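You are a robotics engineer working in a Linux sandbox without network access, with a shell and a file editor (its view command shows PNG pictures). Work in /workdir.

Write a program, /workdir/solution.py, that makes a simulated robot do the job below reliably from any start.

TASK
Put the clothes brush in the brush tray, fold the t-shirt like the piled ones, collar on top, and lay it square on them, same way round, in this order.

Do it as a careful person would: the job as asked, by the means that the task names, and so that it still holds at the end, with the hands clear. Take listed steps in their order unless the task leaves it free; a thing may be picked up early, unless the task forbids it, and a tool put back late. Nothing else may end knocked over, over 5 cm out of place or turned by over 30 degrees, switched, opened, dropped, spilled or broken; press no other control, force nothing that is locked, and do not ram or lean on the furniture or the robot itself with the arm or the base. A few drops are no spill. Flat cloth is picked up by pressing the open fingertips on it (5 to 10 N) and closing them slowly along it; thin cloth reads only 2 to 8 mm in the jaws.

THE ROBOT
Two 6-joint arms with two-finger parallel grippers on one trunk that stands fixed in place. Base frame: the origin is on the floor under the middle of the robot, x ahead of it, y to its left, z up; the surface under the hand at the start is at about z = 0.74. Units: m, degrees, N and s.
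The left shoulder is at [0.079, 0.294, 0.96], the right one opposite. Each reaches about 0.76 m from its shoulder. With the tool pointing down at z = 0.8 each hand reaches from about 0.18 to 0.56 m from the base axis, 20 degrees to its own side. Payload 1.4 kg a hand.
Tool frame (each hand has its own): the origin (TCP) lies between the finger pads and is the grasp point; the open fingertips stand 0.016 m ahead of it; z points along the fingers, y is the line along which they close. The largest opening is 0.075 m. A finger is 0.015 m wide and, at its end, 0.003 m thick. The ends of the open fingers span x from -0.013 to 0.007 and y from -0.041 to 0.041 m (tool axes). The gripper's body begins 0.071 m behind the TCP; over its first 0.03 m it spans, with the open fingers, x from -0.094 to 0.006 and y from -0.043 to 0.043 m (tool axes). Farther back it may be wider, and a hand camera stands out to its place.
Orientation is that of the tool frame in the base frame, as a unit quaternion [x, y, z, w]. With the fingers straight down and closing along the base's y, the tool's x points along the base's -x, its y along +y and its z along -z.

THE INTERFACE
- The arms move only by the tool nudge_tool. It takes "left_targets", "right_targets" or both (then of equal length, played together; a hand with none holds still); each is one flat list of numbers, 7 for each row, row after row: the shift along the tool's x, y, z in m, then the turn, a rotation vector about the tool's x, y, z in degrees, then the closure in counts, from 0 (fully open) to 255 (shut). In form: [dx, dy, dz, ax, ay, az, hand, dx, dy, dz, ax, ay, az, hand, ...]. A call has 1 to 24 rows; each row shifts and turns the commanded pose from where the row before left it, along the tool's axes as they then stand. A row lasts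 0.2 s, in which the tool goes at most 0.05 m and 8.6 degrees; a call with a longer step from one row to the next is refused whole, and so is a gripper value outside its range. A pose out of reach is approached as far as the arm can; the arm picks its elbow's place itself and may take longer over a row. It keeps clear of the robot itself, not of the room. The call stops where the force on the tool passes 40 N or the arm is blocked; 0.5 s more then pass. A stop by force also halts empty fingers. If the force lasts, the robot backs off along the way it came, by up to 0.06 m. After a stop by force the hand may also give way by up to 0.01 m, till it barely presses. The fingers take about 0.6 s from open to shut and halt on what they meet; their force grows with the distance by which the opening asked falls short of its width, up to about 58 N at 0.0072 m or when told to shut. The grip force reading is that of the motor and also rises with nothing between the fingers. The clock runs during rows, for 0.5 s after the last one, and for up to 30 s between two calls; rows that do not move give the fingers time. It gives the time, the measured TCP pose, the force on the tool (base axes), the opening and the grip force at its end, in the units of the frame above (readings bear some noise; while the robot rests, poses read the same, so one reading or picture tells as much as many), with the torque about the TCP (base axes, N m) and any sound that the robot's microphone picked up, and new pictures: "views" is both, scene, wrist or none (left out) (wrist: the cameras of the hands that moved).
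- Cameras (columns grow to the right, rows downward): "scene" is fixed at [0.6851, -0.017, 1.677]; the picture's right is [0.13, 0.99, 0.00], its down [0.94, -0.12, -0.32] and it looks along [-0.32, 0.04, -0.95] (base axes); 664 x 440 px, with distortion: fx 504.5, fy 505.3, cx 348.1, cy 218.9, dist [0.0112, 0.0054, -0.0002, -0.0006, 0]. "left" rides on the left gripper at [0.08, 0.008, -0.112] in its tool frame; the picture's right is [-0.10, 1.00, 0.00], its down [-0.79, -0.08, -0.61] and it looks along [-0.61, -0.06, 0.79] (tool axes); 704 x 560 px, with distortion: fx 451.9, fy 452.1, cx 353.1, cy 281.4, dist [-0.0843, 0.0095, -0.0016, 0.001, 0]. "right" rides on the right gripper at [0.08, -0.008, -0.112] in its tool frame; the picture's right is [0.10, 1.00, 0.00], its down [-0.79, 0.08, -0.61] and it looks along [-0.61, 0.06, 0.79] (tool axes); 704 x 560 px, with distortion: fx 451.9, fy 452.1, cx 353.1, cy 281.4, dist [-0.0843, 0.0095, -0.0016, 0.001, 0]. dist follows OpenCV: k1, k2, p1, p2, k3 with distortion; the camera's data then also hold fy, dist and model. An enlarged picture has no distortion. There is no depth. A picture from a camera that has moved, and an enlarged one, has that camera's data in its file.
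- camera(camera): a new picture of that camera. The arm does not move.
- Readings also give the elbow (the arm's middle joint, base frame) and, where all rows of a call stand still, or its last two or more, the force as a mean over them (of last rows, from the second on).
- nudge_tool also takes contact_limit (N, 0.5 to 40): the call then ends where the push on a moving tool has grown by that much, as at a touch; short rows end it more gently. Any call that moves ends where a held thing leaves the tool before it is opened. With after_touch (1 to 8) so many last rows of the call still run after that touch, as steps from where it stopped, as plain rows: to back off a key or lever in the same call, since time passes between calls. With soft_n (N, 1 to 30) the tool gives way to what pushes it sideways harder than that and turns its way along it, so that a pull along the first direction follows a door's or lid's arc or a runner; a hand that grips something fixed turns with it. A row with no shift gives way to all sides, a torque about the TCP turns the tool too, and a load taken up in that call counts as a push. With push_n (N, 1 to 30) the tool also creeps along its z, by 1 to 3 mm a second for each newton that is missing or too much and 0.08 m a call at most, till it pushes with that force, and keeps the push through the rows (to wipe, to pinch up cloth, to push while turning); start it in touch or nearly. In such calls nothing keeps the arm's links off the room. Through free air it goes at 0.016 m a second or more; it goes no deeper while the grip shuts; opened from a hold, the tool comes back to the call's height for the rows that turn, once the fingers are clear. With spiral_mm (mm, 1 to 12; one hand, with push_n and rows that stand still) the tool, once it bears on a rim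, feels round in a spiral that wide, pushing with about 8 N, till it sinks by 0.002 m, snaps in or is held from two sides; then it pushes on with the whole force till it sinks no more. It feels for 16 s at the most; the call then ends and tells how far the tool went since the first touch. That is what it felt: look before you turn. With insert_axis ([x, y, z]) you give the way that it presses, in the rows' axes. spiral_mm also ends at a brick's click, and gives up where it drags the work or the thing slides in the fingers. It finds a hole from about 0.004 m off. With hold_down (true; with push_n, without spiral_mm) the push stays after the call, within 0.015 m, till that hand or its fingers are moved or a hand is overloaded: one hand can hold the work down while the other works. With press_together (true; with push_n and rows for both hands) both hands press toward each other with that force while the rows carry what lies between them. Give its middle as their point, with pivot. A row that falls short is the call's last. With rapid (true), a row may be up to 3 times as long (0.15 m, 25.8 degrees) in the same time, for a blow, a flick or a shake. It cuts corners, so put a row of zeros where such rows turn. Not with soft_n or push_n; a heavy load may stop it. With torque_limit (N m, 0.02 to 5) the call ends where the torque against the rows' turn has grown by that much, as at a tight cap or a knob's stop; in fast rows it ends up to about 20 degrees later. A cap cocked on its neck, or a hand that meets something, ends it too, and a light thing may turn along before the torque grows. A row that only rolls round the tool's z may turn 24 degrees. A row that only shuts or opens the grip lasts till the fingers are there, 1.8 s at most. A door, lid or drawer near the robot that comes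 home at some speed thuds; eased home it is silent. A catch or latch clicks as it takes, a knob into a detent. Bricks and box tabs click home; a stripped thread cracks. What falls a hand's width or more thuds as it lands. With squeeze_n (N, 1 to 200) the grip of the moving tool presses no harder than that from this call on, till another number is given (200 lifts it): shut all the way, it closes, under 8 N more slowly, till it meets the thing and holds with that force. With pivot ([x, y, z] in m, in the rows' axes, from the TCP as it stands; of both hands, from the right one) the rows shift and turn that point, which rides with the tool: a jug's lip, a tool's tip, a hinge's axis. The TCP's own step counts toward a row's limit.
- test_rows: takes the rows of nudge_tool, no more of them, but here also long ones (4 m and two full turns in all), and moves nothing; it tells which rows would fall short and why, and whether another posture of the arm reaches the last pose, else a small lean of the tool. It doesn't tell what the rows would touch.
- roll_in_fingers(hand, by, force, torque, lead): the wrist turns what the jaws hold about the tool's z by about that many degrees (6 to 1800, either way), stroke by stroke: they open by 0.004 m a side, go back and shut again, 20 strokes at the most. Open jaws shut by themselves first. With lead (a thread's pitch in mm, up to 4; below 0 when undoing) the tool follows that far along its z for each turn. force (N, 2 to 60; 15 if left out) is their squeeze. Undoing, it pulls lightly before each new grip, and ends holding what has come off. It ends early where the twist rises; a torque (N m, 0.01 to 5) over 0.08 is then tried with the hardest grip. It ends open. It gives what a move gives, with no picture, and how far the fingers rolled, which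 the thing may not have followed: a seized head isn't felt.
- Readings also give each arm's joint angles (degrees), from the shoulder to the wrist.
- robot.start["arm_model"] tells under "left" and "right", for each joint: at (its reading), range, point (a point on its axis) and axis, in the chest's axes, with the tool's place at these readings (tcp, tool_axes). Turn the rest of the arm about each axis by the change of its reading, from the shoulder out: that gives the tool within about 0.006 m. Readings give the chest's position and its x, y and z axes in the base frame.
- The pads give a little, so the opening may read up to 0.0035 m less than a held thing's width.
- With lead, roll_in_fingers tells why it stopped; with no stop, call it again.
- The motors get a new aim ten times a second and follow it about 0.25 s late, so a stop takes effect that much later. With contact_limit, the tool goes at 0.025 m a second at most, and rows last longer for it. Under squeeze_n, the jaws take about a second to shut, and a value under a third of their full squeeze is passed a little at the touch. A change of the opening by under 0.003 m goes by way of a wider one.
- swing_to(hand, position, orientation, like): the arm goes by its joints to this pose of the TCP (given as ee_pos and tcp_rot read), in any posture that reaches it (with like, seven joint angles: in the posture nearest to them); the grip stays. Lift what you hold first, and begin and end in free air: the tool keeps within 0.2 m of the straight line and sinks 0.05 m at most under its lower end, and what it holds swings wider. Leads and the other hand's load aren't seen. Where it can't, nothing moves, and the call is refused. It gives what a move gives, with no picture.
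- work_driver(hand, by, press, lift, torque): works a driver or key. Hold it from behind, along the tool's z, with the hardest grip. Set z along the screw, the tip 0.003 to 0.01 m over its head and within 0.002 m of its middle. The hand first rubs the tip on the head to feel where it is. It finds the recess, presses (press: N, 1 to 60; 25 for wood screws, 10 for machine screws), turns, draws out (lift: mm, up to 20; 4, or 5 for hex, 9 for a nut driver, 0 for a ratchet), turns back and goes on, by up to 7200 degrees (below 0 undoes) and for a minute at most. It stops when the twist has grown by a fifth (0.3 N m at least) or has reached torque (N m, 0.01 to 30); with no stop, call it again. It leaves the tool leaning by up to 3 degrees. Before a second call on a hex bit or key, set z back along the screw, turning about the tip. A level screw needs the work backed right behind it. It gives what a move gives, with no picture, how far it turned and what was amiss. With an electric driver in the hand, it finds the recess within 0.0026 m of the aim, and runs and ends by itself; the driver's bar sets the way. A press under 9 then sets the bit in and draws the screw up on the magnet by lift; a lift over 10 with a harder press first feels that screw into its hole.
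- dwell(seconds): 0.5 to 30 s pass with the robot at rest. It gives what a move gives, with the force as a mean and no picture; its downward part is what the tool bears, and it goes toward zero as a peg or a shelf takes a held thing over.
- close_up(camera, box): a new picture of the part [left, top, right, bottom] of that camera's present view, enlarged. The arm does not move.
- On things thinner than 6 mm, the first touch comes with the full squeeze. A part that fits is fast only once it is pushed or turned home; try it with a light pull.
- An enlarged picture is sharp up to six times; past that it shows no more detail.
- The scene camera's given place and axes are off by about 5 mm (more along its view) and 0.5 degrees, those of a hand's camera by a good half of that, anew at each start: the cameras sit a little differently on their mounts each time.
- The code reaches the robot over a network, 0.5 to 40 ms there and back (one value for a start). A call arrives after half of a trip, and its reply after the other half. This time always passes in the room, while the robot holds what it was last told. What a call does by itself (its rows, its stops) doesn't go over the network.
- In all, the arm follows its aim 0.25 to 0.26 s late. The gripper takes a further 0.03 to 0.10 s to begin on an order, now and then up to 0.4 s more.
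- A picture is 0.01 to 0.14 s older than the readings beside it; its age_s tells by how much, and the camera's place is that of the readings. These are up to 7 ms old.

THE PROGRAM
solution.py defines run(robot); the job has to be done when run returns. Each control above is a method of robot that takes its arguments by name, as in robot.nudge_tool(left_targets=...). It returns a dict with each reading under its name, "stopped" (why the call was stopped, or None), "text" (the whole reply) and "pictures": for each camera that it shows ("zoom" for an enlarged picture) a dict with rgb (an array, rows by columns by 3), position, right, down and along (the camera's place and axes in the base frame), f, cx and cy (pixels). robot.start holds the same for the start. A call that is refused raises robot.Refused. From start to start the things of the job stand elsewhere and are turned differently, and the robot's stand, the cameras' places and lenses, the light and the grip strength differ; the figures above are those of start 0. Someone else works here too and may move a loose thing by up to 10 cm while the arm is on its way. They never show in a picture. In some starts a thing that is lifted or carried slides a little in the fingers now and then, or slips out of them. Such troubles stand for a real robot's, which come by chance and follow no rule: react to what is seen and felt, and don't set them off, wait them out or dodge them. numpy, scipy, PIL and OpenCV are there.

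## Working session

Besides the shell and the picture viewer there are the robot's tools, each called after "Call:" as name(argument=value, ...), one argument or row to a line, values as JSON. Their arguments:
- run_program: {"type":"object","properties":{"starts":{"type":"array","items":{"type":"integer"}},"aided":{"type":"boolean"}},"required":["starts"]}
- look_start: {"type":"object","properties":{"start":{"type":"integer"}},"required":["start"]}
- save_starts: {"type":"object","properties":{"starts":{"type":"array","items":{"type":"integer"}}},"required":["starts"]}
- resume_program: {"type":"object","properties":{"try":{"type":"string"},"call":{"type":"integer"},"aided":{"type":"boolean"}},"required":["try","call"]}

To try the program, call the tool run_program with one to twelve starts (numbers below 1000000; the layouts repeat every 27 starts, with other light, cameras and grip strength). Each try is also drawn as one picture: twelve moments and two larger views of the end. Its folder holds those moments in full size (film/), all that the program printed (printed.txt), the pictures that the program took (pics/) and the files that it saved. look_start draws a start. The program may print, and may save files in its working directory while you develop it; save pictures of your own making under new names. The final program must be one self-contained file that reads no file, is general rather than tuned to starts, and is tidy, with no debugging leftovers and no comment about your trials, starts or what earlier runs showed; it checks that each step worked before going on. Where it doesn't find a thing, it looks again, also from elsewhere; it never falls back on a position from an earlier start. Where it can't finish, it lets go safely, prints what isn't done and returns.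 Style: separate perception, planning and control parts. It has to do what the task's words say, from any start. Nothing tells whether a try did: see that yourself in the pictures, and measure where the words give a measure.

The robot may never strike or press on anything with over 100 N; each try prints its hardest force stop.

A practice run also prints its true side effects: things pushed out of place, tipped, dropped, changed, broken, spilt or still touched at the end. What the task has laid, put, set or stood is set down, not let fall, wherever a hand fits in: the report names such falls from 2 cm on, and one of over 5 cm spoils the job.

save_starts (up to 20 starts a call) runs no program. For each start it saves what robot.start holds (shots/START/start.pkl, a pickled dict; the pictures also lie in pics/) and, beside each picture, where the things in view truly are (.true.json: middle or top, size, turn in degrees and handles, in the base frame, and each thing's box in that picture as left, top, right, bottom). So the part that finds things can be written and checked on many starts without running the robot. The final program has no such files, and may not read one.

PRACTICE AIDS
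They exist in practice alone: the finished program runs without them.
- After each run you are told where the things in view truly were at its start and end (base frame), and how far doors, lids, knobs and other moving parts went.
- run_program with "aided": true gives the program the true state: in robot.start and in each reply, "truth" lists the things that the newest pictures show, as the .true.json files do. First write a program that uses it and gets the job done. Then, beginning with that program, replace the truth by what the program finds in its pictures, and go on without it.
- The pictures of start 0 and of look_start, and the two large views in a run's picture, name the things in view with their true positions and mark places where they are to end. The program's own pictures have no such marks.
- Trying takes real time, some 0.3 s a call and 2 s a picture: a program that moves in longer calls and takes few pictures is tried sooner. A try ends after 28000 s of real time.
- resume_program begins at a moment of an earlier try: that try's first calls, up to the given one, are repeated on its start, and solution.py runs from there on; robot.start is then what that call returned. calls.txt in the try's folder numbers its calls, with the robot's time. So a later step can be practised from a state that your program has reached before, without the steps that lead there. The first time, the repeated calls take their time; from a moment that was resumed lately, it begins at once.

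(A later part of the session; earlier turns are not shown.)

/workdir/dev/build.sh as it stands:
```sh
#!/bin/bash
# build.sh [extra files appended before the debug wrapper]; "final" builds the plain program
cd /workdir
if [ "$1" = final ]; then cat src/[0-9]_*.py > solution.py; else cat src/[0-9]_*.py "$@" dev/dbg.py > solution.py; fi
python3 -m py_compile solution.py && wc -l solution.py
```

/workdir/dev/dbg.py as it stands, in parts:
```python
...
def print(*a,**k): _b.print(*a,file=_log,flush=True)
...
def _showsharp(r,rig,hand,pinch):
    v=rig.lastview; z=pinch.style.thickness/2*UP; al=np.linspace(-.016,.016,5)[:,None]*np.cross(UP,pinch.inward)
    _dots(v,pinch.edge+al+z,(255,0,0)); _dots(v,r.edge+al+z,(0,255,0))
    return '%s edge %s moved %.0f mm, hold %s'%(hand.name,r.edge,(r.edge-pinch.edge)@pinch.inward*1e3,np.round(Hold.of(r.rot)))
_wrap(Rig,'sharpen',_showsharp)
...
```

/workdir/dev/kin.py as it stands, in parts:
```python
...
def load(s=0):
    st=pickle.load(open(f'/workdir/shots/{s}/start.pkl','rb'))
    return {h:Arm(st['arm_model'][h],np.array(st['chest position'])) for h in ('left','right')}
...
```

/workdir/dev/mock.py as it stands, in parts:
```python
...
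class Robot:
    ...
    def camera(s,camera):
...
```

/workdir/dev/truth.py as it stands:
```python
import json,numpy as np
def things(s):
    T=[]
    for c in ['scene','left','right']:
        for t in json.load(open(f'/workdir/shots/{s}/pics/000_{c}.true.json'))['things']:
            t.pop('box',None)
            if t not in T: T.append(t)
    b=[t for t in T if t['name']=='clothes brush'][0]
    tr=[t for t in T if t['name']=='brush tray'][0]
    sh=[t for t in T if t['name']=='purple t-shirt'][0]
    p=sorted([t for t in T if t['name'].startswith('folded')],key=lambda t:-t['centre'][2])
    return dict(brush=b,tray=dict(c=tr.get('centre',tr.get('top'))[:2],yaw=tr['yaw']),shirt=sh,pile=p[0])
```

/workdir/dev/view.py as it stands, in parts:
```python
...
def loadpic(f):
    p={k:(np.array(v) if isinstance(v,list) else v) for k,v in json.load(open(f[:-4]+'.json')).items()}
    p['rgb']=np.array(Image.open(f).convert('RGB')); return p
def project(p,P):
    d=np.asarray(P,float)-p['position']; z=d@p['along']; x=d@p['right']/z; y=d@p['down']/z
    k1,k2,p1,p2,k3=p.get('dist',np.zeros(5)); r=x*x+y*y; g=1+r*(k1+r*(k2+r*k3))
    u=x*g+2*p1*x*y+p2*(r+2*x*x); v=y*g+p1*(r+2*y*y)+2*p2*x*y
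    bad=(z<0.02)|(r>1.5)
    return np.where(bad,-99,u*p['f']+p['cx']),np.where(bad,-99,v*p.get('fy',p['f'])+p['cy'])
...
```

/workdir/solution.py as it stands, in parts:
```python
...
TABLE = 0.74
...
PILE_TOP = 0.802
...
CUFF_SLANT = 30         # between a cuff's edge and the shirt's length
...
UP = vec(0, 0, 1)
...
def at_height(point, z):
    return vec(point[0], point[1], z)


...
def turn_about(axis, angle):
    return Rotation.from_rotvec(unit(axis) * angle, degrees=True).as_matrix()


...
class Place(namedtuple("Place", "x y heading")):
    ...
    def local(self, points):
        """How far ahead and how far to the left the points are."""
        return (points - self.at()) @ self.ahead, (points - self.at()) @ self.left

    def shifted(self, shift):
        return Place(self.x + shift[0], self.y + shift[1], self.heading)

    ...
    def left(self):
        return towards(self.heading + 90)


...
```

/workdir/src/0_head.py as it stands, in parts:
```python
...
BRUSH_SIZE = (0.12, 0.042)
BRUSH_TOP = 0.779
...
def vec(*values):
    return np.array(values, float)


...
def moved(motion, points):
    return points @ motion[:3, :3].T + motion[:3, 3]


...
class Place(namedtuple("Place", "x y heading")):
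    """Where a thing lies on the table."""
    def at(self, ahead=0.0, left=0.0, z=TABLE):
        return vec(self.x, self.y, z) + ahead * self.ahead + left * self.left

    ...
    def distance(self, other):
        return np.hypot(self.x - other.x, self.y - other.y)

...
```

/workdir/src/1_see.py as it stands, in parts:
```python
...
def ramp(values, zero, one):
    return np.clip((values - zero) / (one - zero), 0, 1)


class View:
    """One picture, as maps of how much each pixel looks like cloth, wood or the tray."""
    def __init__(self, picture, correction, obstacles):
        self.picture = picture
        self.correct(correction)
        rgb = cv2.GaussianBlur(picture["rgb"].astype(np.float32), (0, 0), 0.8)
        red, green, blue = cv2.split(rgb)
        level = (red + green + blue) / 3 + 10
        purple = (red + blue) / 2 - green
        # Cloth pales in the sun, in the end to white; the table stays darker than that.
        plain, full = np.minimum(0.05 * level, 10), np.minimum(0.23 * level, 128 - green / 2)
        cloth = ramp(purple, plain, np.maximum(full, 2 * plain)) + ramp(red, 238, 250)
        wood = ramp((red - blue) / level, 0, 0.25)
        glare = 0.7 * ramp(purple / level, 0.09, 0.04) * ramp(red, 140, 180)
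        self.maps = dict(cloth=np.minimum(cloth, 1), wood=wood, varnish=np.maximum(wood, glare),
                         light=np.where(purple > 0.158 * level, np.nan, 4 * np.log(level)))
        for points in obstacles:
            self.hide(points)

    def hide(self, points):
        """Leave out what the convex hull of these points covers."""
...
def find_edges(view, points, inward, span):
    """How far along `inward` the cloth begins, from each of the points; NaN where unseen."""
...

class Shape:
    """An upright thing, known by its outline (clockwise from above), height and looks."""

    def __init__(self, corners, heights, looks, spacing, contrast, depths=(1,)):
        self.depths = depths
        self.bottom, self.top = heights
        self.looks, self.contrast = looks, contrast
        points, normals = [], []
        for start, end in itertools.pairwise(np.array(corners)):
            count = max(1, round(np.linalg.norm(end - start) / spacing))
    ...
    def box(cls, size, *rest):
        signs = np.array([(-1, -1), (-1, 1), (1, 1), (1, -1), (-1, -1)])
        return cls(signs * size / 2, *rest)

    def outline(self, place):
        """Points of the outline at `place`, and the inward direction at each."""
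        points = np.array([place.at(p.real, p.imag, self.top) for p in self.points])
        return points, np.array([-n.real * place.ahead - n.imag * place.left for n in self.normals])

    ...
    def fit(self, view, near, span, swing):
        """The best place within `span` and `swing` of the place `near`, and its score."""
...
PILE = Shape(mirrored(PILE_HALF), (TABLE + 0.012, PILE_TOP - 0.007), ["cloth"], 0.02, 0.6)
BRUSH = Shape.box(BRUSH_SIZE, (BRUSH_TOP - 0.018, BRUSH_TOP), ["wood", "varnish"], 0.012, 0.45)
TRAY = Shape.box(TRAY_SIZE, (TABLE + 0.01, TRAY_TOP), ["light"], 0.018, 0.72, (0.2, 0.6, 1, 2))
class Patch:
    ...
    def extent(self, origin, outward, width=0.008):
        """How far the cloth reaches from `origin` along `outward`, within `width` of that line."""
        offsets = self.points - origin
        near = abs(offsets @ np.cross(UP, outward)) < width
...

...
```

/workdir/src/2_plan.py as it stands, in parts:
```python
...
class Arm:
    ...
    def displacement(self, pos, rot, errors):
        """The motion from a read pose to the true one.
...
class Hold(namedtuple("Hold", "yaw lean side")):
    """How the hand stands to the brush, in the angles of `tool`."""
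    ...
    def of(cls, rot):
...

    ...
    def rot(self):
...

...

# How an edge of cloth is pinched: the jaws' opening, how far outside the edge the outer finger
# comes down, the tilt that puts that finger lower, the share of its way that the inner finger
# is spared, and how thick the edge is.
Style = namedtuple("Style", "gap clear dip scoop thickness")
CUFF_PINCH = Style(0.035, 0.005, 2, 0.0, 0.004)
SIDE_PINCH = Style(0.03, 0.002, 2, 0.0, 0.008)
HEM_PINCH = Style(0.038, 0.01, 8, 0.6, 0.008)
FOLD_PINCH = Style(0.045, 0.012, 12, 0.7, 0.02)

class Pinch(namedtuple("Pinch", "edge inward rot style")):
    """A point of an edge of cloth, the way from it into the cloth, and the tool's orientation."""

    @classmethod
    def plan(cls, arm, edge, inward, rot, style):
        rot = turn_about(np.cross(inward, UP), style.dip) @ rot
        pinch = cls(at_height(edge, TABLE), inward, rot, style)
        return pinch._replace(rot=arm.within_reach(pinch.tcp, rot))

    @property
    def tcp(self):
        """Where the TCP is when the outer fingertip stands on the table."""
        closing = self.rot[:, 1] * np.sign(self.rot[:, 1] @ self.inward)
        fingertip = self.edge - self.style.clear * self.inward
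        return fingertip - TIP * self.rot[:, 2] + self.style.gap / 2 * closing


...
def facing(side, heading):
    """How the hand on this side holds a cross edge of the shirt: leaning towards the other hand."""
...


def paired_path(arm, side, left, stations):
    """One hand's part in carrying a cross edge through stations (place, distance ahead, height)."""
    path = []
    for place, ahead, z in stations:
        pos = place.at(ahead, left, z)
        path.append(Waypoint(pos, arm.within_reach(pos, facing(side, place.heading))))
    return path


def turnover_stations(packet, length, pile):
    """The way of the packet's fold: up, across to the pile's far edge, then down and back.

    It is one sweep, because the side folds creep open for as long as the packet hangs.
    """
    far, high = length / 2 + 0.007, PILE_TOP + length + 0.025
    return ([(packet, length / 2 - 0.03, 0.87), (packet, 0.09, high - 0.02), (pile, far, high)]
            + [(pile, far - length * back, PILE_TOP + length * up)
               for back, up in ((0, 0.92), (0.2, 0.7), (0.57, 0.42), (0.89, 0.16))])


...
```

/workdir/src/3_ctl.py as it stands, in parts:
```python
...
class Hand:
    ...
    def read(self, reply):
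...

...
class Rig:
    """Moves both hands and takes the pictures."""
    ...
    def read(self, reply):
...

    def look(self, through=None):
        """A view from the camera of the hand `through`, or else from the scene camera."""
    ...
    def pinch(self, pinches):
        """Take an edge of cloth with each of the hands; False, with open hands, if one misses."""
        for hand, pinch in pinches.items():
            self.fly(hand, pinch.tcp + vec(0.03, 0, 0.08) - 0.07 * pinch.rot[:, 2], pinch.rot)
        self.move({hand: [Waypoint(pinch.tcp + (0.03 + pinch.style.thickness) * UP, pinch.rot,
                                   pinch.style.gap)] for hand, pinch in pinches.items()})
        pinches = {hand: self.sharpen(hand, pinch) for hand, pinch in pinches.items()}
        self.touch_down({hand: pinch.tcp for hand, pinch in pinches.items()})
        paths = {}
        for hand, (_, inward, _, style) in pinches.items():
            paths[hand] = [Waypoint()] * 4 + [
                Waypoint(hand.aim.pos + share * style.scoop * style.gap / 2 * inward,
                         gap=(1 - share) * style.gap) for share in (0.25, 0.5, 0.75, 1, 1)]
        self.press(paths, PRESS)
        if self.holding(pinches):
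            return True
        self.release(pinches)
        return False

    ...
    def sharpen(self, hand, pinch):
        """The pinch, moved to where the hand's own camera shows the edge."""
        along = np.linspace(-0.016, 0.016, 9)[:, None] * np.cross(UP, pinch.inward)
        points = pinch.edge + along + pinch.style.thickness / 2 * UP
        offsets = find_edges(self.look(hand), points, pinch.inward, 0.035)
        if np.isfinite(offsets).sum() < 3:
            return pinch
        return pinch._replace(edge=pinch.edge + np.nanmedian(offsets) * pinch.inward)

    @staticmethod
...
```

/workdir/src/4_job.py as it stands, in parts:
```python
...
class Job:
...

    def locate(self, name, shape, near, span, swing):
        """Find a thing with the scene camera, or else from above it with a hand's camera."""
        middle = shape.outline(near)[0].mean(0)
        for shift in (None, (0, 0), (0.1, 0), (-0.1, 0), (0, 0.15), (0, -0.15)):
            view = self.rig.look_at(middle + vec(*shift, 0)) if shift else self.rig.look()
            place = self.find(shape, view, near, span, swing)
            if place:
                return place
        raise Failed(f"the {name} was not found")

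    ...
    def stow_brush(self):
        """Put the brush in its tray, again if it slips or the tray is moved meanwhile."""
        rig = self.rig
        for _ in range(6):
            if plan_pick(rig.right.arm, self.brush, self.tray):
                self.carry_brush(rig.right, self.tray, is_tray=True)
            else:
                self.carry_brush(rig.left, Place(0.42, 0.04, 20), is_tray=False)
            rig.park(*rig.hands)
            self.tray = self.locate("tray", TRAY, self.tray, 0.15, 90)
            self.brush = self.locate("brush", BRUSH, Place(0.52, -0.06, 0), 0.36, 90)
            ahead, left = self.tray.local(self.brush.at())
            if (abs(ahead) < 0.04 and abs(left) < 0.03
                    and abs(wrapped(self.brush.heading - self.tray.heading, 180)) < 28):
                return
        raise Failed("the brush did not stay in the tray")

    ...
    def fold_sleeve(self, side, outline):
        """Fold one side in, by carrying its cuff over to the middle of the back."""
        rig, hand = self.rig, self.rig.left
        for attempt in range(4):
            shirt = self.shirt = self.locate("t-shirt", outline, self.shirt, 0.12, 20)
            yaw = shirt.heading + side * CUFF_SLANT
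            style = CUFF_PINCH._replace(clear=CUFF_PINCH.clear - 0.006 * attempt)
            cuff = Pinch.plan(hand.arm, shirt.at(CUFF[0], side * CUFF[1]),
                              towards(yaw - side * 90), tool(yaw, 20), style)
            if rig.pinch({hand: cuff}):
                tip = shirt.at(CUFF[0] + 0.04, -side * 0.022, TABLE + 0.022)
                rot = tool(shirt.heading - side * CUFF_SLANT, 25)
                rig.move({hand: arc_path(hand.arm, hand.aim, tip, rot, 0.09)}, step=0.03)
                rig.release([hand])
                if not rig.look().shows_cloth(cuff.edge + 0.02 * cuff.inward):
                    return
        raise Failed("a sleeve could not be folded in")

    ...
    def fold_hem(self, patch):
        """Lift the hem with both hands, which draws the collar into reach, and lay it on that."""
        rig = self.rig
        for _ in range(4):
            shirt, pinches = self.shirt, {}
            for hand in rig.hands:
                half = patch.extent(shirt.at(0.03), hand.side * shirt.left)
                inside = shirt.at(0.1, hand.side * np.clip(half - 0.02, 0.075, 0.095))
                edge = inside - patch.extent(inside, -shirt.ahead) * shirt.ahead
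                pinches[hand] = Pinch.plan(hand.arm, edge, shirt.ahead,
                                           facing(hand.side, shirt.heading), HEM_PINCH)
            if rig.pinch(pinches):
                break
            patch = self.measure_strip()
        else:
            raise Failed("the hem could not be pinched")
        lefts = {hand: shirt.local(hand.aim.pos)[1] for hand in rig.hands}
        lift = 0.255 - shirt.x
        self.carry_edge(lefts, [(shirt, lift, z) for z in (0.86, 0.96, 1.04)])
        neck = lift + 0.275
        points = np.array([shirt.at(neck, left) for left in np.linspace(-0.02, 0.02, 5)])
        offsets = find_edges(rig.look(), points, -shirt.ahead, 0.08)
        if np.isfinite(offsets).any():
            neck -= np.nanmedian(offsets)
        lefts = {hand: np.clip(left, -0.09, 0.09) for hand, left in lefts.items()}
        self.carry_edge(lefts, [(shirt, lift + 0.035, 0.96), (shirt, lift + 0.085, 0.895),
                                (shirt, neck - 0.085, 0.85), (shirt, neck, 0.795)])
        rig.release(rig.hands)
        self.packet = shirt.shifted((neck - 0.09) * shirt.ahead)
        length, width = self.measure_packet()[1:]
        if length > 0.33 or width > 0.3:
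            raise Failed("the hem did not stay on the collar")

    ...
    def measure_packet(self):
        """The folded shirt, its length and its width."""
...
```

View /tmp/m.png

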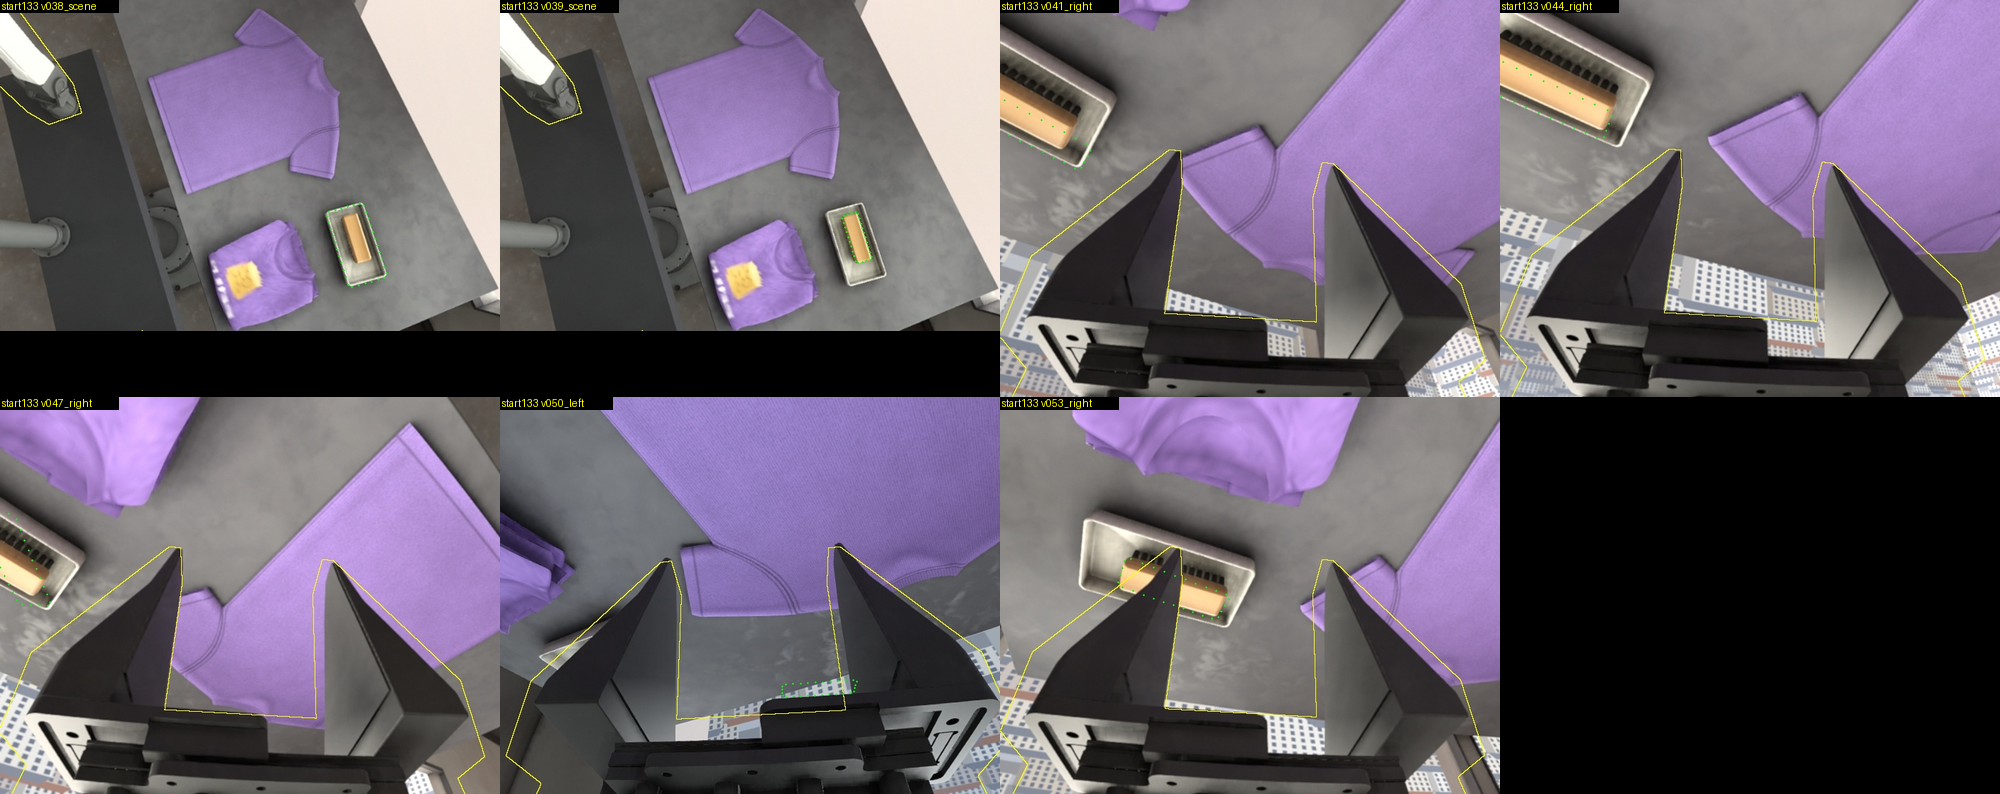

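```bash
cd /workdir; cat > dev/brushset.py <<'E'
exec(open('/workdir/dev/off.py').read())
from view import loadpic
def cases():
    for d in sorted(glob.glob('/workdir/runs/03[56]_start*')+glob.glob('/workdir/runs/04[267]_start*')):
        s=int(d.split('start')[1]); t=things(s%27); tr=Place(*t['tray']['c'],t['tray']['yaw']); pile=Place(*t['pile']['centre'][:2],t['pile']['yaw']+90)
        fs=sorted(glob.glob(d+'/pics/*_scene.png')); b0=Place(*t['brush']['centre'][:2],t['brush']['yaw'])
        if s==116: continue
        after=[f for f in fs if int(os.path.basename(f)[:3])>=42]
        yield os.path.basename(d),loadpic(fs[1]),b0,loadpic(after[1] if '047' in d else fs[-1]),tr,pile
E
cat > /tmp/c.py <<'E'
exec(open('/workdir/dev/brushset.py').read())
for n,p0,b0,p1,tr,pile in cases():
    v=View(p1,np.eye(4),[]).hide(PILE.outline(pile)[0]); b,q=BRUSH.fit(v,tr,0.06,40)
    rgb=cv2.GaussianBlur(p1['rgb'].astype('f4'),(0,0),0.8)
    def col(P):
        c,r,_=v.project(np.array(P)); ok=(r<439)&(c<663); return np.median(rgb[np.int32(r[ok]+.5),np.int32(c[ok]+.5)],0)
    top=col([b.at(a,0,0.779) for a in np.linspace(-.04,.04,9)]); fl=col([b.at(a,l,0.75) for a in np.linspace(-.04,.04,9) for l in (-.032,.032)]); tb=col([vec(0.7,y,0.74) for y in np.linspace(0.3,0.5,9)]+[tr.at(a,l) for a in (-.13,.13) for l in (-.03,0,.03)])
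    w=lambda c:(c[0]-c[2])/(c.mean()+10)
    if q<0.85: print(n,'%.2f'%q,top.astype(int),'%.2f'%w(top),fl.astype(int),'%.2f'%w(fl),tb.astype(int),'%.2f'%w(tb))
E
python3 /tmp/c.py
```

```text
035_start101 0.74 [240 195 137] 0.52 [188 182 178] 0.05 [128 126 132] -0.03
035_start106 0.79 [162 129  89] 0.53 [74 72 70] 0.05 [59 58 63] -0.05
035_start107 0.82 [191 155 107] 0.53 [113 113 108] 0.04 [ 96  97 102] -0.06
036_start111 0.67 [254 202 146] 0.51 [140 131 127] 0.09 [101  95 104] -0.03
036_start112 0.56 [128  99  78] 0.45 [128 132 141] -0.09 [109 113 130] -0.17
036_start115 0.79 [254 242 192] 0.26 [246 241 217] 0.12 [115 114 121] -0.05
036_start118 0.83 [187 150 102] 0.54 [134 135 128] 0.04 [84 84 89] -0.05
042_start121 0.80 [139 109  76] 0.53 [76 74 72] 0.05 [66 65 71] -0.07
042_start123 0.53 [196 153 100] 0.60 [90 86 78] 0.13 [78 76 76] 0.02
046_start129 0.84 [239 198 147] 0.45 [183 168 149] 0.19 [113 112 120] -0.05
046_start131 0.80 [177 144  99] 0.52 [132 119  96] 0.29 [86 87 91] -0.05
046_start133 0.46 [227 181 117] 0.60 [101  96  82] 0.18 [88 86 85] 0.03
047_start133 0.44 [227 180 116] 0.60 [103  97  82] 0.20 [115 100 116] -0.01
```

```bash
cd /workdir; python3 - <<'E'
def sub(f,a,b):
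    s=open(f).read(); assert s.count(a)==1,(f,a,s.count(a)); open(f,'w').write(s.replace(a,b))
sub('src/1_see.py','''        wood = ramp((red - blue) / level, 0, 0.25)
        glare = 0.7 * ramp(purple / level, 0.09, 0.04) * ramp(red, 140, 180)
        self.maps = dict(cloth=np.minimum(cloth, 1), wood=wood, varnish=np.maximum(wood, glare),
''','''        # Wood is warmer than what lies round it, by day or by lamplight, unless its varnish glares.
        pale, deep = (ramp((red - blue) / level, cast, cast + 0.25) for cast in (0, 0.2))
        glare = 0.7 * ramp(purple / level, 0.09, 0.04) * ramp(red, 140, 180)
        self.maps = dict(cloth=np.minimum(cloth, 1), pale=pale, deep=deep,
                         varnish=np.maximum(pale, glare),
''')
sub('src/1_see.py','''BRUSH = Shape.box(BRUSH_SIZE, (BRUSH_TOP - 0.018, BRUSH_TOP), ["wood", "varnish"], 0.012, 0.45)''',
'''WOOD = ["pale", "deep", "varnish"]
BRUSH = Shape.box(BRUSH_SIZE, (BRUSH_TOP - 0.018, BRUSH_TOP), WOOD, 0.012, 0.45)''')
E
cat > /tmp/c2.py <<'E'
exec(open('/workdir/dev/brushset.py').read())
R=[]
for n,p0,b0,p1,tr,pile in cases():
    v=View(p0,np.eye(4),[]).hide(PILE.outline(pile)[0]); b,q0=BRUSH.fit(v,Place(0.48,0.1,0),0.25,90); e0=b.distance(b0)
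    v.hide(np.array([b.at(a,l,0.77) for a in (-.08,.08) for l in (-.04,.04)])); f0=BRUSH.fit(v,Place(0.52,-0.06,0),0.36,90)
    v=View(p1,np.eye(4),[]).hide(PILE.outline(pile)[0]); t0=time.time(); b,q1=BRUSH.fit(v,tr,0.06,40); e1=b.distance(tr)
    R.append((q0,e0,f0[1],q1,e1))
    if min(q0,q1)<0.75 or f0[1]>0.33 or e0>0.015: print(n,np.round(R[-1],3),f0[0])
R=np.array(R); print(len(R),R.min(0),R.max(0))
E
python3 /tmp/c2.py
```

```text
035_start102 [0.99  0.013 0.35  1.    0.012] (0.516 -0.162 97.5)
035_start103 [1.    0.003 0.35  0.995 0.015] (0.584 -0.194 80.2)
035_start104 [1.    0.008 0.374 0.935 0.016] (0.644 -0.258 90.2)
035_start105 [0.965 0.018 0.35  0.99  0.025] (0.580 -0.206 97.8)
035_start106 [1.    0.011 0.51  0.958 0.012] (0.605 -0.241 82.9)
035_start108 [1.    0.008 0.435 0.895 0.01 ] (0.594 -0.162 72.6)
035_start109 [0.911 0.014 0.35  1.    0.025] (0.624 -0.246 -97.5)
036_start110 [1.    0.01  0.35  1.    0.012] (0.558 -0.258 89.4)
036_start112 [0.991 0.004 0.35  0.562 0.026] (0.689 -0.180 -83.1)
036_start117 [1.    0.005 0.347 1.    0.004] (0.562 -0.244 -54.6)
036_start118 [0.999 0.006 0.347 0.99  0.011] (0.644 -0.224 -52.6)
042_start119 [0.959 0.009 0.35  0.914 0.018] (0.543 -0.288 74.1)
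042_start120 [1.    0.01  0.404 0.972 0.005] (0.562 -0.172 88.9)
042_start122 [1.    0.014 0.45  1.    0.017] (0.548 -0.207 -72.6)
042_start124 [0.986 0.017 0.348 1.    0.03 ] (0.633 -0.259 72.7)
042_start125 [1.    0.008 0.357 1.    0.009] (0.880 0.073 89.5)
042_start126 [0.962 0.006 0.365 1.    0.011] (0.618 -0.321 -12.5)
042_start127 [0.916 0.014 0.35  0.99  0.005] (0.547 -0.271 -65.7)
042_start128 [0.907 0.006 0.35  0.981 0.003] (0.617 -0.270 79.4)
046_start129 [1.    0.004 0.357 0.988 0.015] (0.871 0.292 89.6)
046_start130 [0.861 0.005 0.35  1.    0.01 ] (0.589 -0.126 81.2)
046_start131 [1.    0.009 0.381 0.987 0.026] (0.868 0.250 -88.8)
046_start132 [0.997 0.001 0.35  1.    0.014] (0.609 -0.278 -82.7)
046_start134 [1.    0.006 0.35  1.    0.016] (0.563 -0.224 -93.5)
046_start138 [1.    0.007 0.453 0.98  0.007] (0.598 -0.140 -88.4)
046_start139 [0.983 0.01  0.35  0.947 0.026] (0.693 -0.166 -83.5)
42 [0.861 0.001 0.177 0.562 0.003] [1.    0.018 0.51  1.    0.03 ]
```

```bash
cd /workdir; grep calibrate runs/047_start133/log.txt | tail -1; cat > /tmp/d.py <<'E'
exec(open('/workdir/dev/off.py').read())
from view import loadpic
import json
st=pickle.load(open(sorted(glob.glob('/workdir/runs/047_start133/state*.pkl'))[0],'rb'))
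class R: start=pickle.load(open('/workdir/shots/0/start.pkl','rb'))
rig=Rig(R); D='/workdir/runs/046_start133/pics/'
tiles=[]
for f in ('094_scene','098_left','099_right','150_right'):
    p=loadpic(D+f+'.png'); name=f[4:]
    if name=='scene': corr=st['corr']; tcp=None
    else:
        h=getattr(rig,name); A=np.array([p['right'],p['down'],p['along']]); s=1 if name=='left' else -1
        B=np.array([[-0.10*s,1,0],[-0.79,-0.08*s,-0.61],[-0.61,-0.06*s,0.79]]); U,_,Vt=np.linalg.svd(A.T@B); rot=U@Vt
        pos=np.array(p['position'])-rot@vec(0.08,0.008*s,-0.112); corr=h.arm.displacement(pos,rot,st['hands'][name][0]); tcp=moved(corr,pos); print(f,tcp,np.round(Hold.of(corr[:3,:3]@rot)))
    v=View(p,corr,[]); a=np.linspace(.1,-.1,300); b=np.linspace(.14,-.14,420)
    g=vec(0.32,0.186,0.745)+np.stack([*np.meshgrid(a,b,indexing='ij'),np.zeros((300,420))],-1)
    c,r,_=v.project(g); im=cv2.remap(p['rgb'],c.astype('f4'),r.astype('f4'),cv2.INTER_CUBIC)
    if tcp is not None: cv2.circle(im,(int((0.326-tcp[1])*1500),int((0.42-tcp[0])*1500)),5,(0,255,0),-1)
    for q in ((0.278,0.137),(0.279,0.235)): cv2.circle(im,(int((0.326-q[1])*1500),int((0.42-q[0])*1500)),3,(255,0,0),-1)
    tiles.append(im)
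cv2.imwrite('/tmp/m.png',np.hstack(tiles)[...,::-1])
E
python3 /tmp/d.py
```

```text
      calibrate [ 3.92  -0.39   2.321  0.     0.003 -0.     3.576  1.712 -0.434  0.002 -0.007 -0.007  0.215  0.242  0.092 -0.001  0.002 -0.003]
098_left [0.271 0.277 0.795] [-91.  23.   6.]
099_right [0.272 0.107 0.794] [90. 22. -7.]
150_right [0.275 0.108 0.796] [90. 22. -7.]
```

View /tmp/m.png

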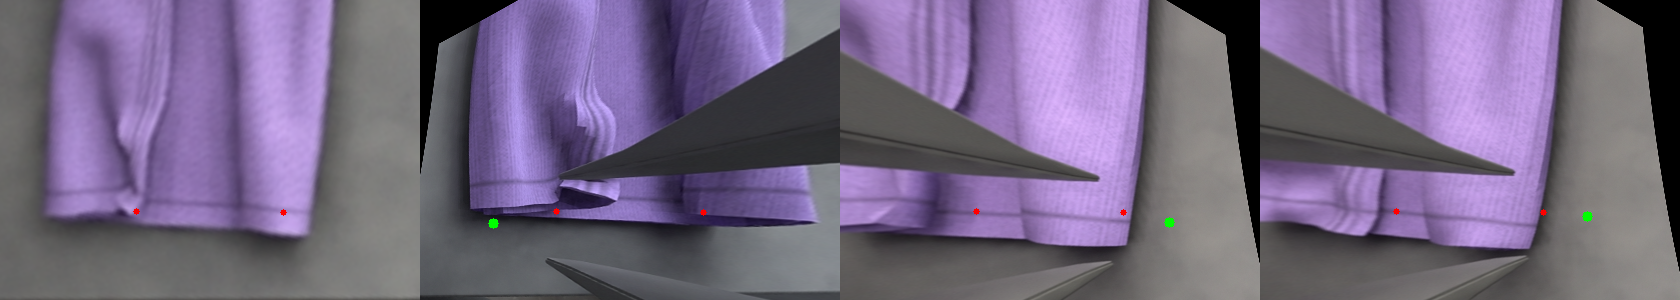

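```bash
cd /workdir; python3 - <<'E'
def sub(f,a,b):
    s=open(f).read(); assert s.count(a)==1,(f,a,s.count(a)); open(f,'w').write(s.replace(a,b))
sub('src/1_see.py','''class Shape:
''','''def edge_shift(view, point, inward, span=0.035):
    """The way from `point` to the edge of cloth that is expected there; zero if none is seen."""
    along = np.linspace(-0.016, 0.016, 9)[:, None] * np.cross(UP, inward)
    offsets = find_edges(view, point + along, inward, span)
    return inward * (np.nanmedian(offsets) if np.isfinite(offsets).sum() > 2 else 0.0)


class Shape:
''')
sub('src/2_plan.py','''# How an edge of cloth is pinched: the jaws' opening, how far outside the edge the outer finger
# comes down, the tilt that puts that finger lower, the share of its way that the inner finger
# is spared, and how thick the edge is.
Style = namedtuple("Style", "gap clear dip scoop thickness")
''','''class Style(namedtuple("Style", "gap clear dip scoop thickness")):
    """How an edge of cloth is pinched.

    The jaws' opening, how far outside the edge the outer finger comes down, the tilt that puts
    that finger lower, the share of its way that the inner one is spared, and the edge's thickness.
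    """

    def attempts(self):
        """This style, then ones that reach further and further into the cloth."""
        return [self._replace(clear=self.clear - 0.005 * misses) for misses in range(4)]


''')
sub('src/2_plan.py','''class Pinch(namedtuple("Pinch", "edge inward rot style")):
    """A point of an edge of cloth, the way from it into the cloth, and the tool's orientation."""

    @classmethod
    def plan(cls, arm, edge, inward, rot, style):
        rot = turn_about(np.cross(inward, UP), style.dip) @ rot
        pinch = cls(at_height(edge, TABLE), inward, rot, style)
''','''class Pinch(namedtuple("Pinch", "edge inward rot style flank")):
    """A point of an edge of cloth, the way from it into the cloth, and the tool's orientation.

    Near a corner, `flank` is such a point and way for the edge round the corner.
    """

    @classmethod
    def plan(cls, arm, edge, inward, rot, style, flank=None):
        rot = turn_about(np.cross(inward, UP), style.dip) @ rot
        pinch = cls(at_height(edge, TABLE), inward, rot, style, flank)
''')
sub('src/2_plan.py','''def paired_path(arm''','''def plan_corners(hands, patch, place, inward, style):
    """A pinch for each hand near its own end of the cross edge that runs through `place`."""
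    near = place.at() + 0.03 * inward
    ends = {side: patch.extent(near, side * place.left) for side in (1, -1)}
    middle = near + 0.07 * inward + (ends[1] - ends[-1]) / 2 * place.left
    half = np.clip((ends[1] + ends[-1]) / 2 - 0.022, 0.067, 0.095)
    pinches = {}
    for hand in hands:
        outward = hand.side * place.left
        inside = middle + half * outward
        pinches[hand] = Pinch.plan(hand.arm, inside - patch.extent(inside, -inward) * inward,
                                   inward, facing(hand.side, place.heading), style,
                                   (near + ends[hand.side] * outward, -outward))
    return pinches


def paired_path(arm''')
sub('src/2_plan.py','length / 2 + 0.007, PILE_TOP','length / 2 + 0.014, PILE_TOP')
sub('src/3_ctl.py','''        """The pinch, moved to where the hand's own camera shows the edge."""
        along = np.linspace(-0.016, 0.016, 9)[:, None] * np.cross(UP, pinch.inward)
        points = pinch.edge + along + pinch.style.thickness / 2 * UP
        offsets = find_edges(self.look(hand), points, pinch.inward, 0.035)
        if np.isfinite(offsets).sum() < 3:
            return pinch
        return pinch._replace(edge=pinch.edge + np.nanmedian(offsets) * pinch.inward)
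''','''        """The pinch, moved to where the hand's own camera shows the cloth's edges."""
        view, edge, lift = self.look(hand), pinch.edge, pinch.style.thickness / 2 * UP
        if pinch.flank:
            point, inward = pinch.flank
            edge = edge + edge_shift(view, point + lift, inward)
        return pinch._replace(edge=edge + edge_shift(view, edge + lift, pinch.inward))
''')
sub('src/3_ctl.py','''        for hand, (_, inward, _, style) in pinches.items():
''','''        for hand, (_, inward, _, style, _) in pinches.items():
''')
sub('src/4_job.py','''    def locate(self, name, shape, near, span, swing):
        """Find a thing with the scene camera, or else from above it with a hand's camera."""
        middle = shape.outline(near)[0].mean(0)
''','''    def locate(self, name, shape, near, span, swing, likely=None):
        """Find a thing with the scene camera, or else with a hand's, round its likeliest place."""
        middle = shape.outline(likely or near)[0].mean(0)
''')
sub('src/4_job.py','Place(0.52, -0.06, 0), 0.36, 90)','Place(0.52, -0.06, 0), 0.36, 90, self.tray)')
sub('src/4_job.py','''        for attempt in range(4):
            shirt = self.shirt = self.locate("t-shirt", outline, self.shirt, 0.12, 20)
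            yaw = shirt.heading + side * CUFF_SLANT
            style = CUFF_PINCH._replace(clear=CUFF_PINCH.clear - 0.006 * attempt)
''','''        for style in CUFF_PINCH.attempts():
            shirt = self.shirt = self.locate("t-shirt", outline, self.shirt, 0.12, 20)
            yaw = shirt.heading + side * CUFF_SLANT
''')
sub('src/4_job.py','CUFF[0] + 0.04, -side','CUFF[0] + 0.03, -side')
sub('src/4_job.py','''        for _ in range(4):
            shirt, pinches = self.shirt, {}
            for hand in rig.hands:
                half = patch.extent(shirt.at(0.03), hand.side * shirt.left)
                inside = shirt.at(0.1, hand.side * np.clip(half - 0.02, 0.075, 0.095))
                edge = inside - patch.extent(inside, -shirt.ahead) * shirt.ahead
                pinches[hand] = Pinch.plan(hand.arm, edge, shirt.ahead,
                                           facing(hand.side, shirt.heading), HEM_PINCH)
            if rig.pinch(pinches):
                break
''','''        for style in HEM_PINCH.attempts():
            shirt = self.shirt
            if rig.pinch(plan_corners(rig.hands, patch, shirt, shirt.ahead, style)):
                break
''')
sub('src/4_job.py','''        lefts = {hand: shirt.local(hand.aim.pos)[1] for hand in rig.hands}
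        lift = 0.255 - shirt.x
''','''        half = (rig.left.aim.pos - rig.right.aim.pos) @ shirt.left / 2
        lefts = {hand: hand.side * min(half, 0.09) for hand in rig.hands}
        lift = 0.255 - shirt.x
''')
sub('src/4_job.py','''        points = np.array([shirt.at(neck, left) for left in np.linspace(-0.02, 0.02, 5)])
        offsets = find_edges(rig.look(), points, -shirt.ahead, 0.08)
        if np.isfinite(offsets).any():
            neck -= np.nanmedian(offsets)
        lefts = {hand: np.clip(left, -0.09, 0.09) for hand, left in lefts.items()}
''','''        neck += edge_shift(rig.look(), shirt.at(neck), -shirt.ahead, 0.08) @ shirt.ahead
''')
sub('src/4_job.py','''        for _ in range(4):
            patch, length, width = self.measure_packet()
            packet, pinches = Place(*self.packet[:2], self.packet.heading - 180), {}
            for hand in rig.hands:
                half = patch.extent(packet.at(length / 2 - 0.03), hand.side * packet.left)
                inside = packet.at(0, hand.side * np.clip(half - 0.025, 0.07, 0.095))
                edge = inside + patch.extent(inside, packet.ahead) * packet.ahead
                pinches[hand] = Pinch.plan(hand.arm, edge, -packet.ahead,
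                                           facing(hand.side, packet.heading), FOLD_PINCH)
            if rig.pinch(pinches):
                break
''','''        for style in FOLD_PINCH.attempts():
            patch, length, _ = self.measure_packet()
            packet = self.packet._replace(heading=self.packet.heading - 180)
            fold = packet.shifted(length / 2 * packet.ahead)
            if rig.pinch(plan_corners(rig.hands, patch, fold, -packet.ahead, style)):
                break
''')
sub('dev/dbg.py','''moved %.0f mm, hold %s'%(hand.name,r.edge,(r.edge-pinch.edge)@pinch.inward*1e3,''','''moved %.0f mm, aside %.0f, hold %s'%(hand.name,r.edge,(r.edge-pinch.edge)@pinch.inward*1e3,(r.edge-pinch.edge)@pinch.flank[1]*1e3 if pinch.flank else 0,''')
E
dev/build.sh final; awk 'length>100' solution.py; python3 -m pyflakes solution.py 2>&1 | head; dev/build.sh
```

```text
1279 solution.py
python3.13: No module named pyflakes
1391 solution.py
```

Call:
run_program(
  starts=[133,136,130,131,138,121],
  aided=true,
)

```text
start 133: the program ran to its end; ended at 172 s after 131 calls; force stops 0; side effects: none; picture: runs/048_start133/film.png
truly, at the start (base frame, m): clothes brush middle [0.522, 0.094, 0.761], turned -7.0 degrees; brush tray top [0.623, -0.269, 0.744], turned -96.0 degrees; purple t-shirt middle [0.519, 0.19, 0.742], its own corners (two of the hem, then the upper outer ends) [[0.259, 0.008, 0.742], [0.259, 0.372, 0.743], [0.646, 0.465, 0.743], [0.646, -0.085, 0.743]], the middle of its top edge [0.743, 0.19, 0.742], 100% lying open; folded purple t-shirt middle [0.377, -0.251, 0.792], turned -89.0 degrees; folded purple t-shirt middle [0.378, -0.249, 0.771], turned -88.0 degrees; folded purple t-shirt middle [0.38, -0.257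, 0.75], turned -90.0 degrees
truly, at the end (base frame, m): clothes brush middle [0.625, -0.26, 0.761], turned -95.0 degrees; brush tray top [0.623, -0.269, 0.744], turned -96.0 degrees; purple t-shirt middle [0.378, -0.238, 0.818], its own corners (two of the hem, then the upper outer ends) [[0.462, -0.18, 0.807], [0.489, -0.302, 0.807], [0.444, -0.202, 0.828], [0.415, -0.296, 0.83]], the middle of its top edge [0.495, -0.256, 0.803], 25% lying open; folded purple t-shirt middle [0.377, -0.251, 0.792], turned -89.0 degrees; folded purple t-shirt middle [0.378, -0.249, 0.771], turned -88.0 degrees; folded purple t-shirt middle [0.38, -0.257, 0.75], turned -90.0 degrees

start 136: the program ran to its end; ended at 181 s after 143 calls; force stops 0; side effects: none; picture: runs/048_start136/film.png
truly, at the start (base frame, m): clothes brush middle [0.468, 0.094, 0.761], turned -19.0 degrees; brush tray top [0.635, -0.279, 0.744], turned -98.0 degrees; purple t-shirt middle [0.469, 0.19, 0.742], its own corners (two of the hem, then the upper outer ends) [[0.209, 0.008, 0.742], [0.209, 0.372, 0.743], [0.596, 0.465, 0.743], [0.596, -0.085, 0.743]], the middle of its top edge [0.693, 0.19, 0.742], 100% lying open; folded purple t-shirt middle [0.329, -0.237, 0.792], turned -92.0 degrees; folded purple t-shirt middle [0.326, -0.237, 0.771], turned -91.0 degrees; folded purple t-shirt middle [0.332, -0.245, 0.75], turned -93.0 degrees; brush tray middle [0.635, -0.279, 0.752], turned -98.0 degrees
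truly, at the end (base frame, m): clothes brush middle [0.637, -0.292, 0.761], turned -97.0 degrees; brush tray top [0.635, -0.279, 0.744], turned -98.0 degrees; purple t-shirt middle [0.329, -0.247, 0.814], its own corners (two of the hem, then the upper outer ends) [[0.439, -0.172, 0.814], [0.433, -0.348, 0.8], [0.382, -0.211, 0.809], [0.365, -0.304, 0.814]], the middle of its top edge [0.449, -0.254, 0.803], 29% lying open; folded purple t-shirt middle [0.329, -0.237, 0.792], turned -92.0 degrees; folded purple t-shirt middle [0.326, -0.237, 0.771], turned -91.0 degrees; folded purple t-shirt middle [0.332, -0.245, 0.75], turned -93.0 degrees

start 130: the program ran to its end; ended at 210 s after 162 calls; force stops 0; side effects: none; picture: runs/048_start130/film.png
truly, at the start (base frame, m): clothes brush middle [0.464, 0.131, 0.761], turned -13.0 degrees; brush tray top [0.62, -0.167, 0.744], turned -99.0 degrees; purple t-shirt middle [0.469, 0.24, 0.742], its own corners (two of the hem, then the upper outer ends) [[0.209, 0.058, 0.742], [0.209, 0.422, 0.743], [0.596, 0.515, 0.743], [0.596, -0.035, 0.743]], the middle of its top edge [0.693, 0.24, 0.742], 100% lying open; folded purple t-shirt middle [0.334, -0.216, 0.792], turned -90.0 degrees; folded purple t-shirt middle [0.334, -0.214, 0.771], turned -89.0 degrees; folded purple t-shirt middle [0.337, -0.222, 0.75], turned -91.0 degrees; brush tray middle [0.62, -0.167, 0.752], turned -99.0 degrees
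truly, at the end (base frame, m): clothes brush middle [0.617, -0.17, 0.761], turned -96.0 degrees; brush tray top [0.62, -0.167, 0.744], turned -99.0 degrees; purple t-shirt middle [0.326, -0.221, 0.817], its own corners (two of the hem, then the upper outer ends) [[0.413, -0.144, 0.804], [0.409, -0.273, 0.82], [0.382, -0.179, 0.82], [0.369, -0.258, 0.817]], the middle of its top edge [0.448, -0.222, 0.804], 27% lying open; folded purple t-shirt middle [0.334, -0.216, 0.792], turned -90.0 degrees; folded purple t-shirt middle [0.334, -0.214, 0.771], turned -89.0 degrees; folded purple t-shirt middle [0.337, -0.222, 0.75], turned -91.0 degrees

start 131: the program ran to its end; ended at 205 s after 155 calls; force stops 0; side effects: none; picture: runs/048_start131/film.png
truly, at the start (base frame, m): clothes brush middle [0.472, 0.038, 0.761], turned -12.0 degrees; brush tray top [0.662, -0.302, 0.744], turned -90.0 degrees; purple t-shirt middle [0.469, 0.14, 0.742], its own corners (two of the hem, then the upper outer ends) [[0.209, -0.042, 0.742], [0.209, 0.322, 0.743], [0.596, 0.415, 0.743], [0.596, -0.135, 0.743]], the middle of its top edge [0.693, 0.14, 0.742], 100% lying open; folded purple t-shirt middle [0.334, -0.242, 0.792], turned -88.0 degrees; folded purple t-shirt middle [0.336, -0.239, 0.771], turned -87.0 degrees; folded purple t-shirt middle [0.339, -0.247, 0.75], turned -90.0 degrees
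truly, at the end (base frame, m): clothes brush middle [0.665, -0.32, 0.761], turned -89.0 degrees; brush tray top [0.662, -0.302, 0.744], turned -90.0 degrees; purple t-shirt middle [0.318, -0.243, 0.816], its own corners (two of the hem, then the upper outer ends) [[0.439, -0.204, 0.811], [0.453, -0.331, 0.819], [0.376, -0.204, 0.824], [0.351, -0.291, 0.825]], the middle of its top edge [0.428, -0.23, 0.818], 27% lying open; folded purple t-shirt middle [0.334, -0.242, 0.792], turned -88.0 degrees; folded purple t-shirt middle [0.336, -0.239, 0.771], turned -87.0 degrees; folded purple t-shirt middle [0.339, -0.247, 0.75], turned -90.0 degrees

start 138: the program ran to its end; ended at 152 s after 127 calls; force stops 0; side effects: none; picture: runs/048_start138/film.png
truly, at the start (base frame, m): clothes brush middle [0.47, 0.14, 0.761], turned -25.0 degrees; brush tray top [0.628, -0.176, 0.744], turned -86.0 degrees; purple t-shirt middle [0.469, 0.24, 0.742], its own corners (two of the hem, then the upper outer ends) [[0.209, 0.058, 0.742], [0.209, 0.422, 0.743], [0.596, 0.515, 0.743], [0.596, -0.035, 0.743]], the middle of its top edge [0.693, 0.24, 0.742], 100% lying open; folded purple t-shirt middle [0.327, -0.21, 0.792], turned -87.0 degrees; folded purple t-shirt middle [0.329, -0.207, 0.771], turned -86.0 degrees; folded purple t-shirt middle [0.334, -0.214, 0.75], turned -89.0 degrees; brush tray middle [0.628, -0.176, 0.752], turned -86.0 degrees
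truly, at the end (base frame, m): clothes brush middle [0.626, -0.165, 0.761], turned -77.0 degrees; brush tray top [0.628, -0.176, 0.744], turned -86.0 degrees; purple t-shirt middle [0.332, -0.194, 0.814], its own corners (two of the hem, then the upper outer ends) [[0.418, -0.129, 0.804], [0.457, -0.269, 0.813], [0.389, -0.169, 0.811], [0.372, -0.272, 0.818]], the middle of its top edge [0.451, -0.203, 0.801], 28% lying open; folded purple t-shirt middle [0.326, -0.21, 0.792], turned -87.0 degrees; folded purple t-shirt middle [0.327, -0.207, 0.771], turned -86.0 degrees; folded purple t-shirt middle [0.334, -0.214, 0.75], turned -88.0 degrees

start 121: the program ran to its end; ended at 173 s after 139 calls; force stops 0; side effects: none; picture: runs/048_start121/film.png
truly, at the start (base frame, m): clothes brush middle [0.47, 0.04, 0.761], turned -25.0 degrees; brush tray top [0.586, -0.294, 0.744], turned -65.0 degrees; purple t-shirt middle [0.469, 0.14, 0.742], its own corners (two of the hem, then the upper outer ends) [[0.209, -0.042, 0.742], [0.209, 0.322, 0.743], [0.596, 0.415, 0.743], [0.596, -0.135, 0.743]], the middle of its top edge [0.693, 0.14, 0.742], 100% lying open; folded purple t-shirt middle [0.327, -0.315, 0.792], turned -89.0 degrees; folded purple t-shirt middle [0.328, -0.314, 0.771], turned -88.0 degrees; folded purple t-shirt middle [0.331, -0.321, 0.75], turned -91.0 degrees; brush tray middle [0.586, -0.294, 0.752], turned -65.0 degrees
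truly, at the end (base frame, m): clothes brush middle [0.579, -0.299, 0.761], turned -64.0 degrees; brush tray top [0.586, -0.294, 0.744], turned -65.0 degrees; purple t-shirt middle [0.332, -0.321, 0.815], its own corners (two of the hem, then the upper outer ends) [[0.438, -0.219, 0.801], [0.414, -0.426, 0.801], [0.401, -0.297, 0.808], [0.38, -0.37, 0.819]], the middle of its top edge [0.448, -0.326, 0.801], 28% lying open; folded purple t-shirt middle [0.327, -0.316, 0.792], turned -89.0 degrees; folded purple t-shirt middle [0.328, -0.314, 0.771], turned -88.0 degrees; folded purple t-shirt middle [0.331, -0.321, 0.75], turned -91.0 degrees
```

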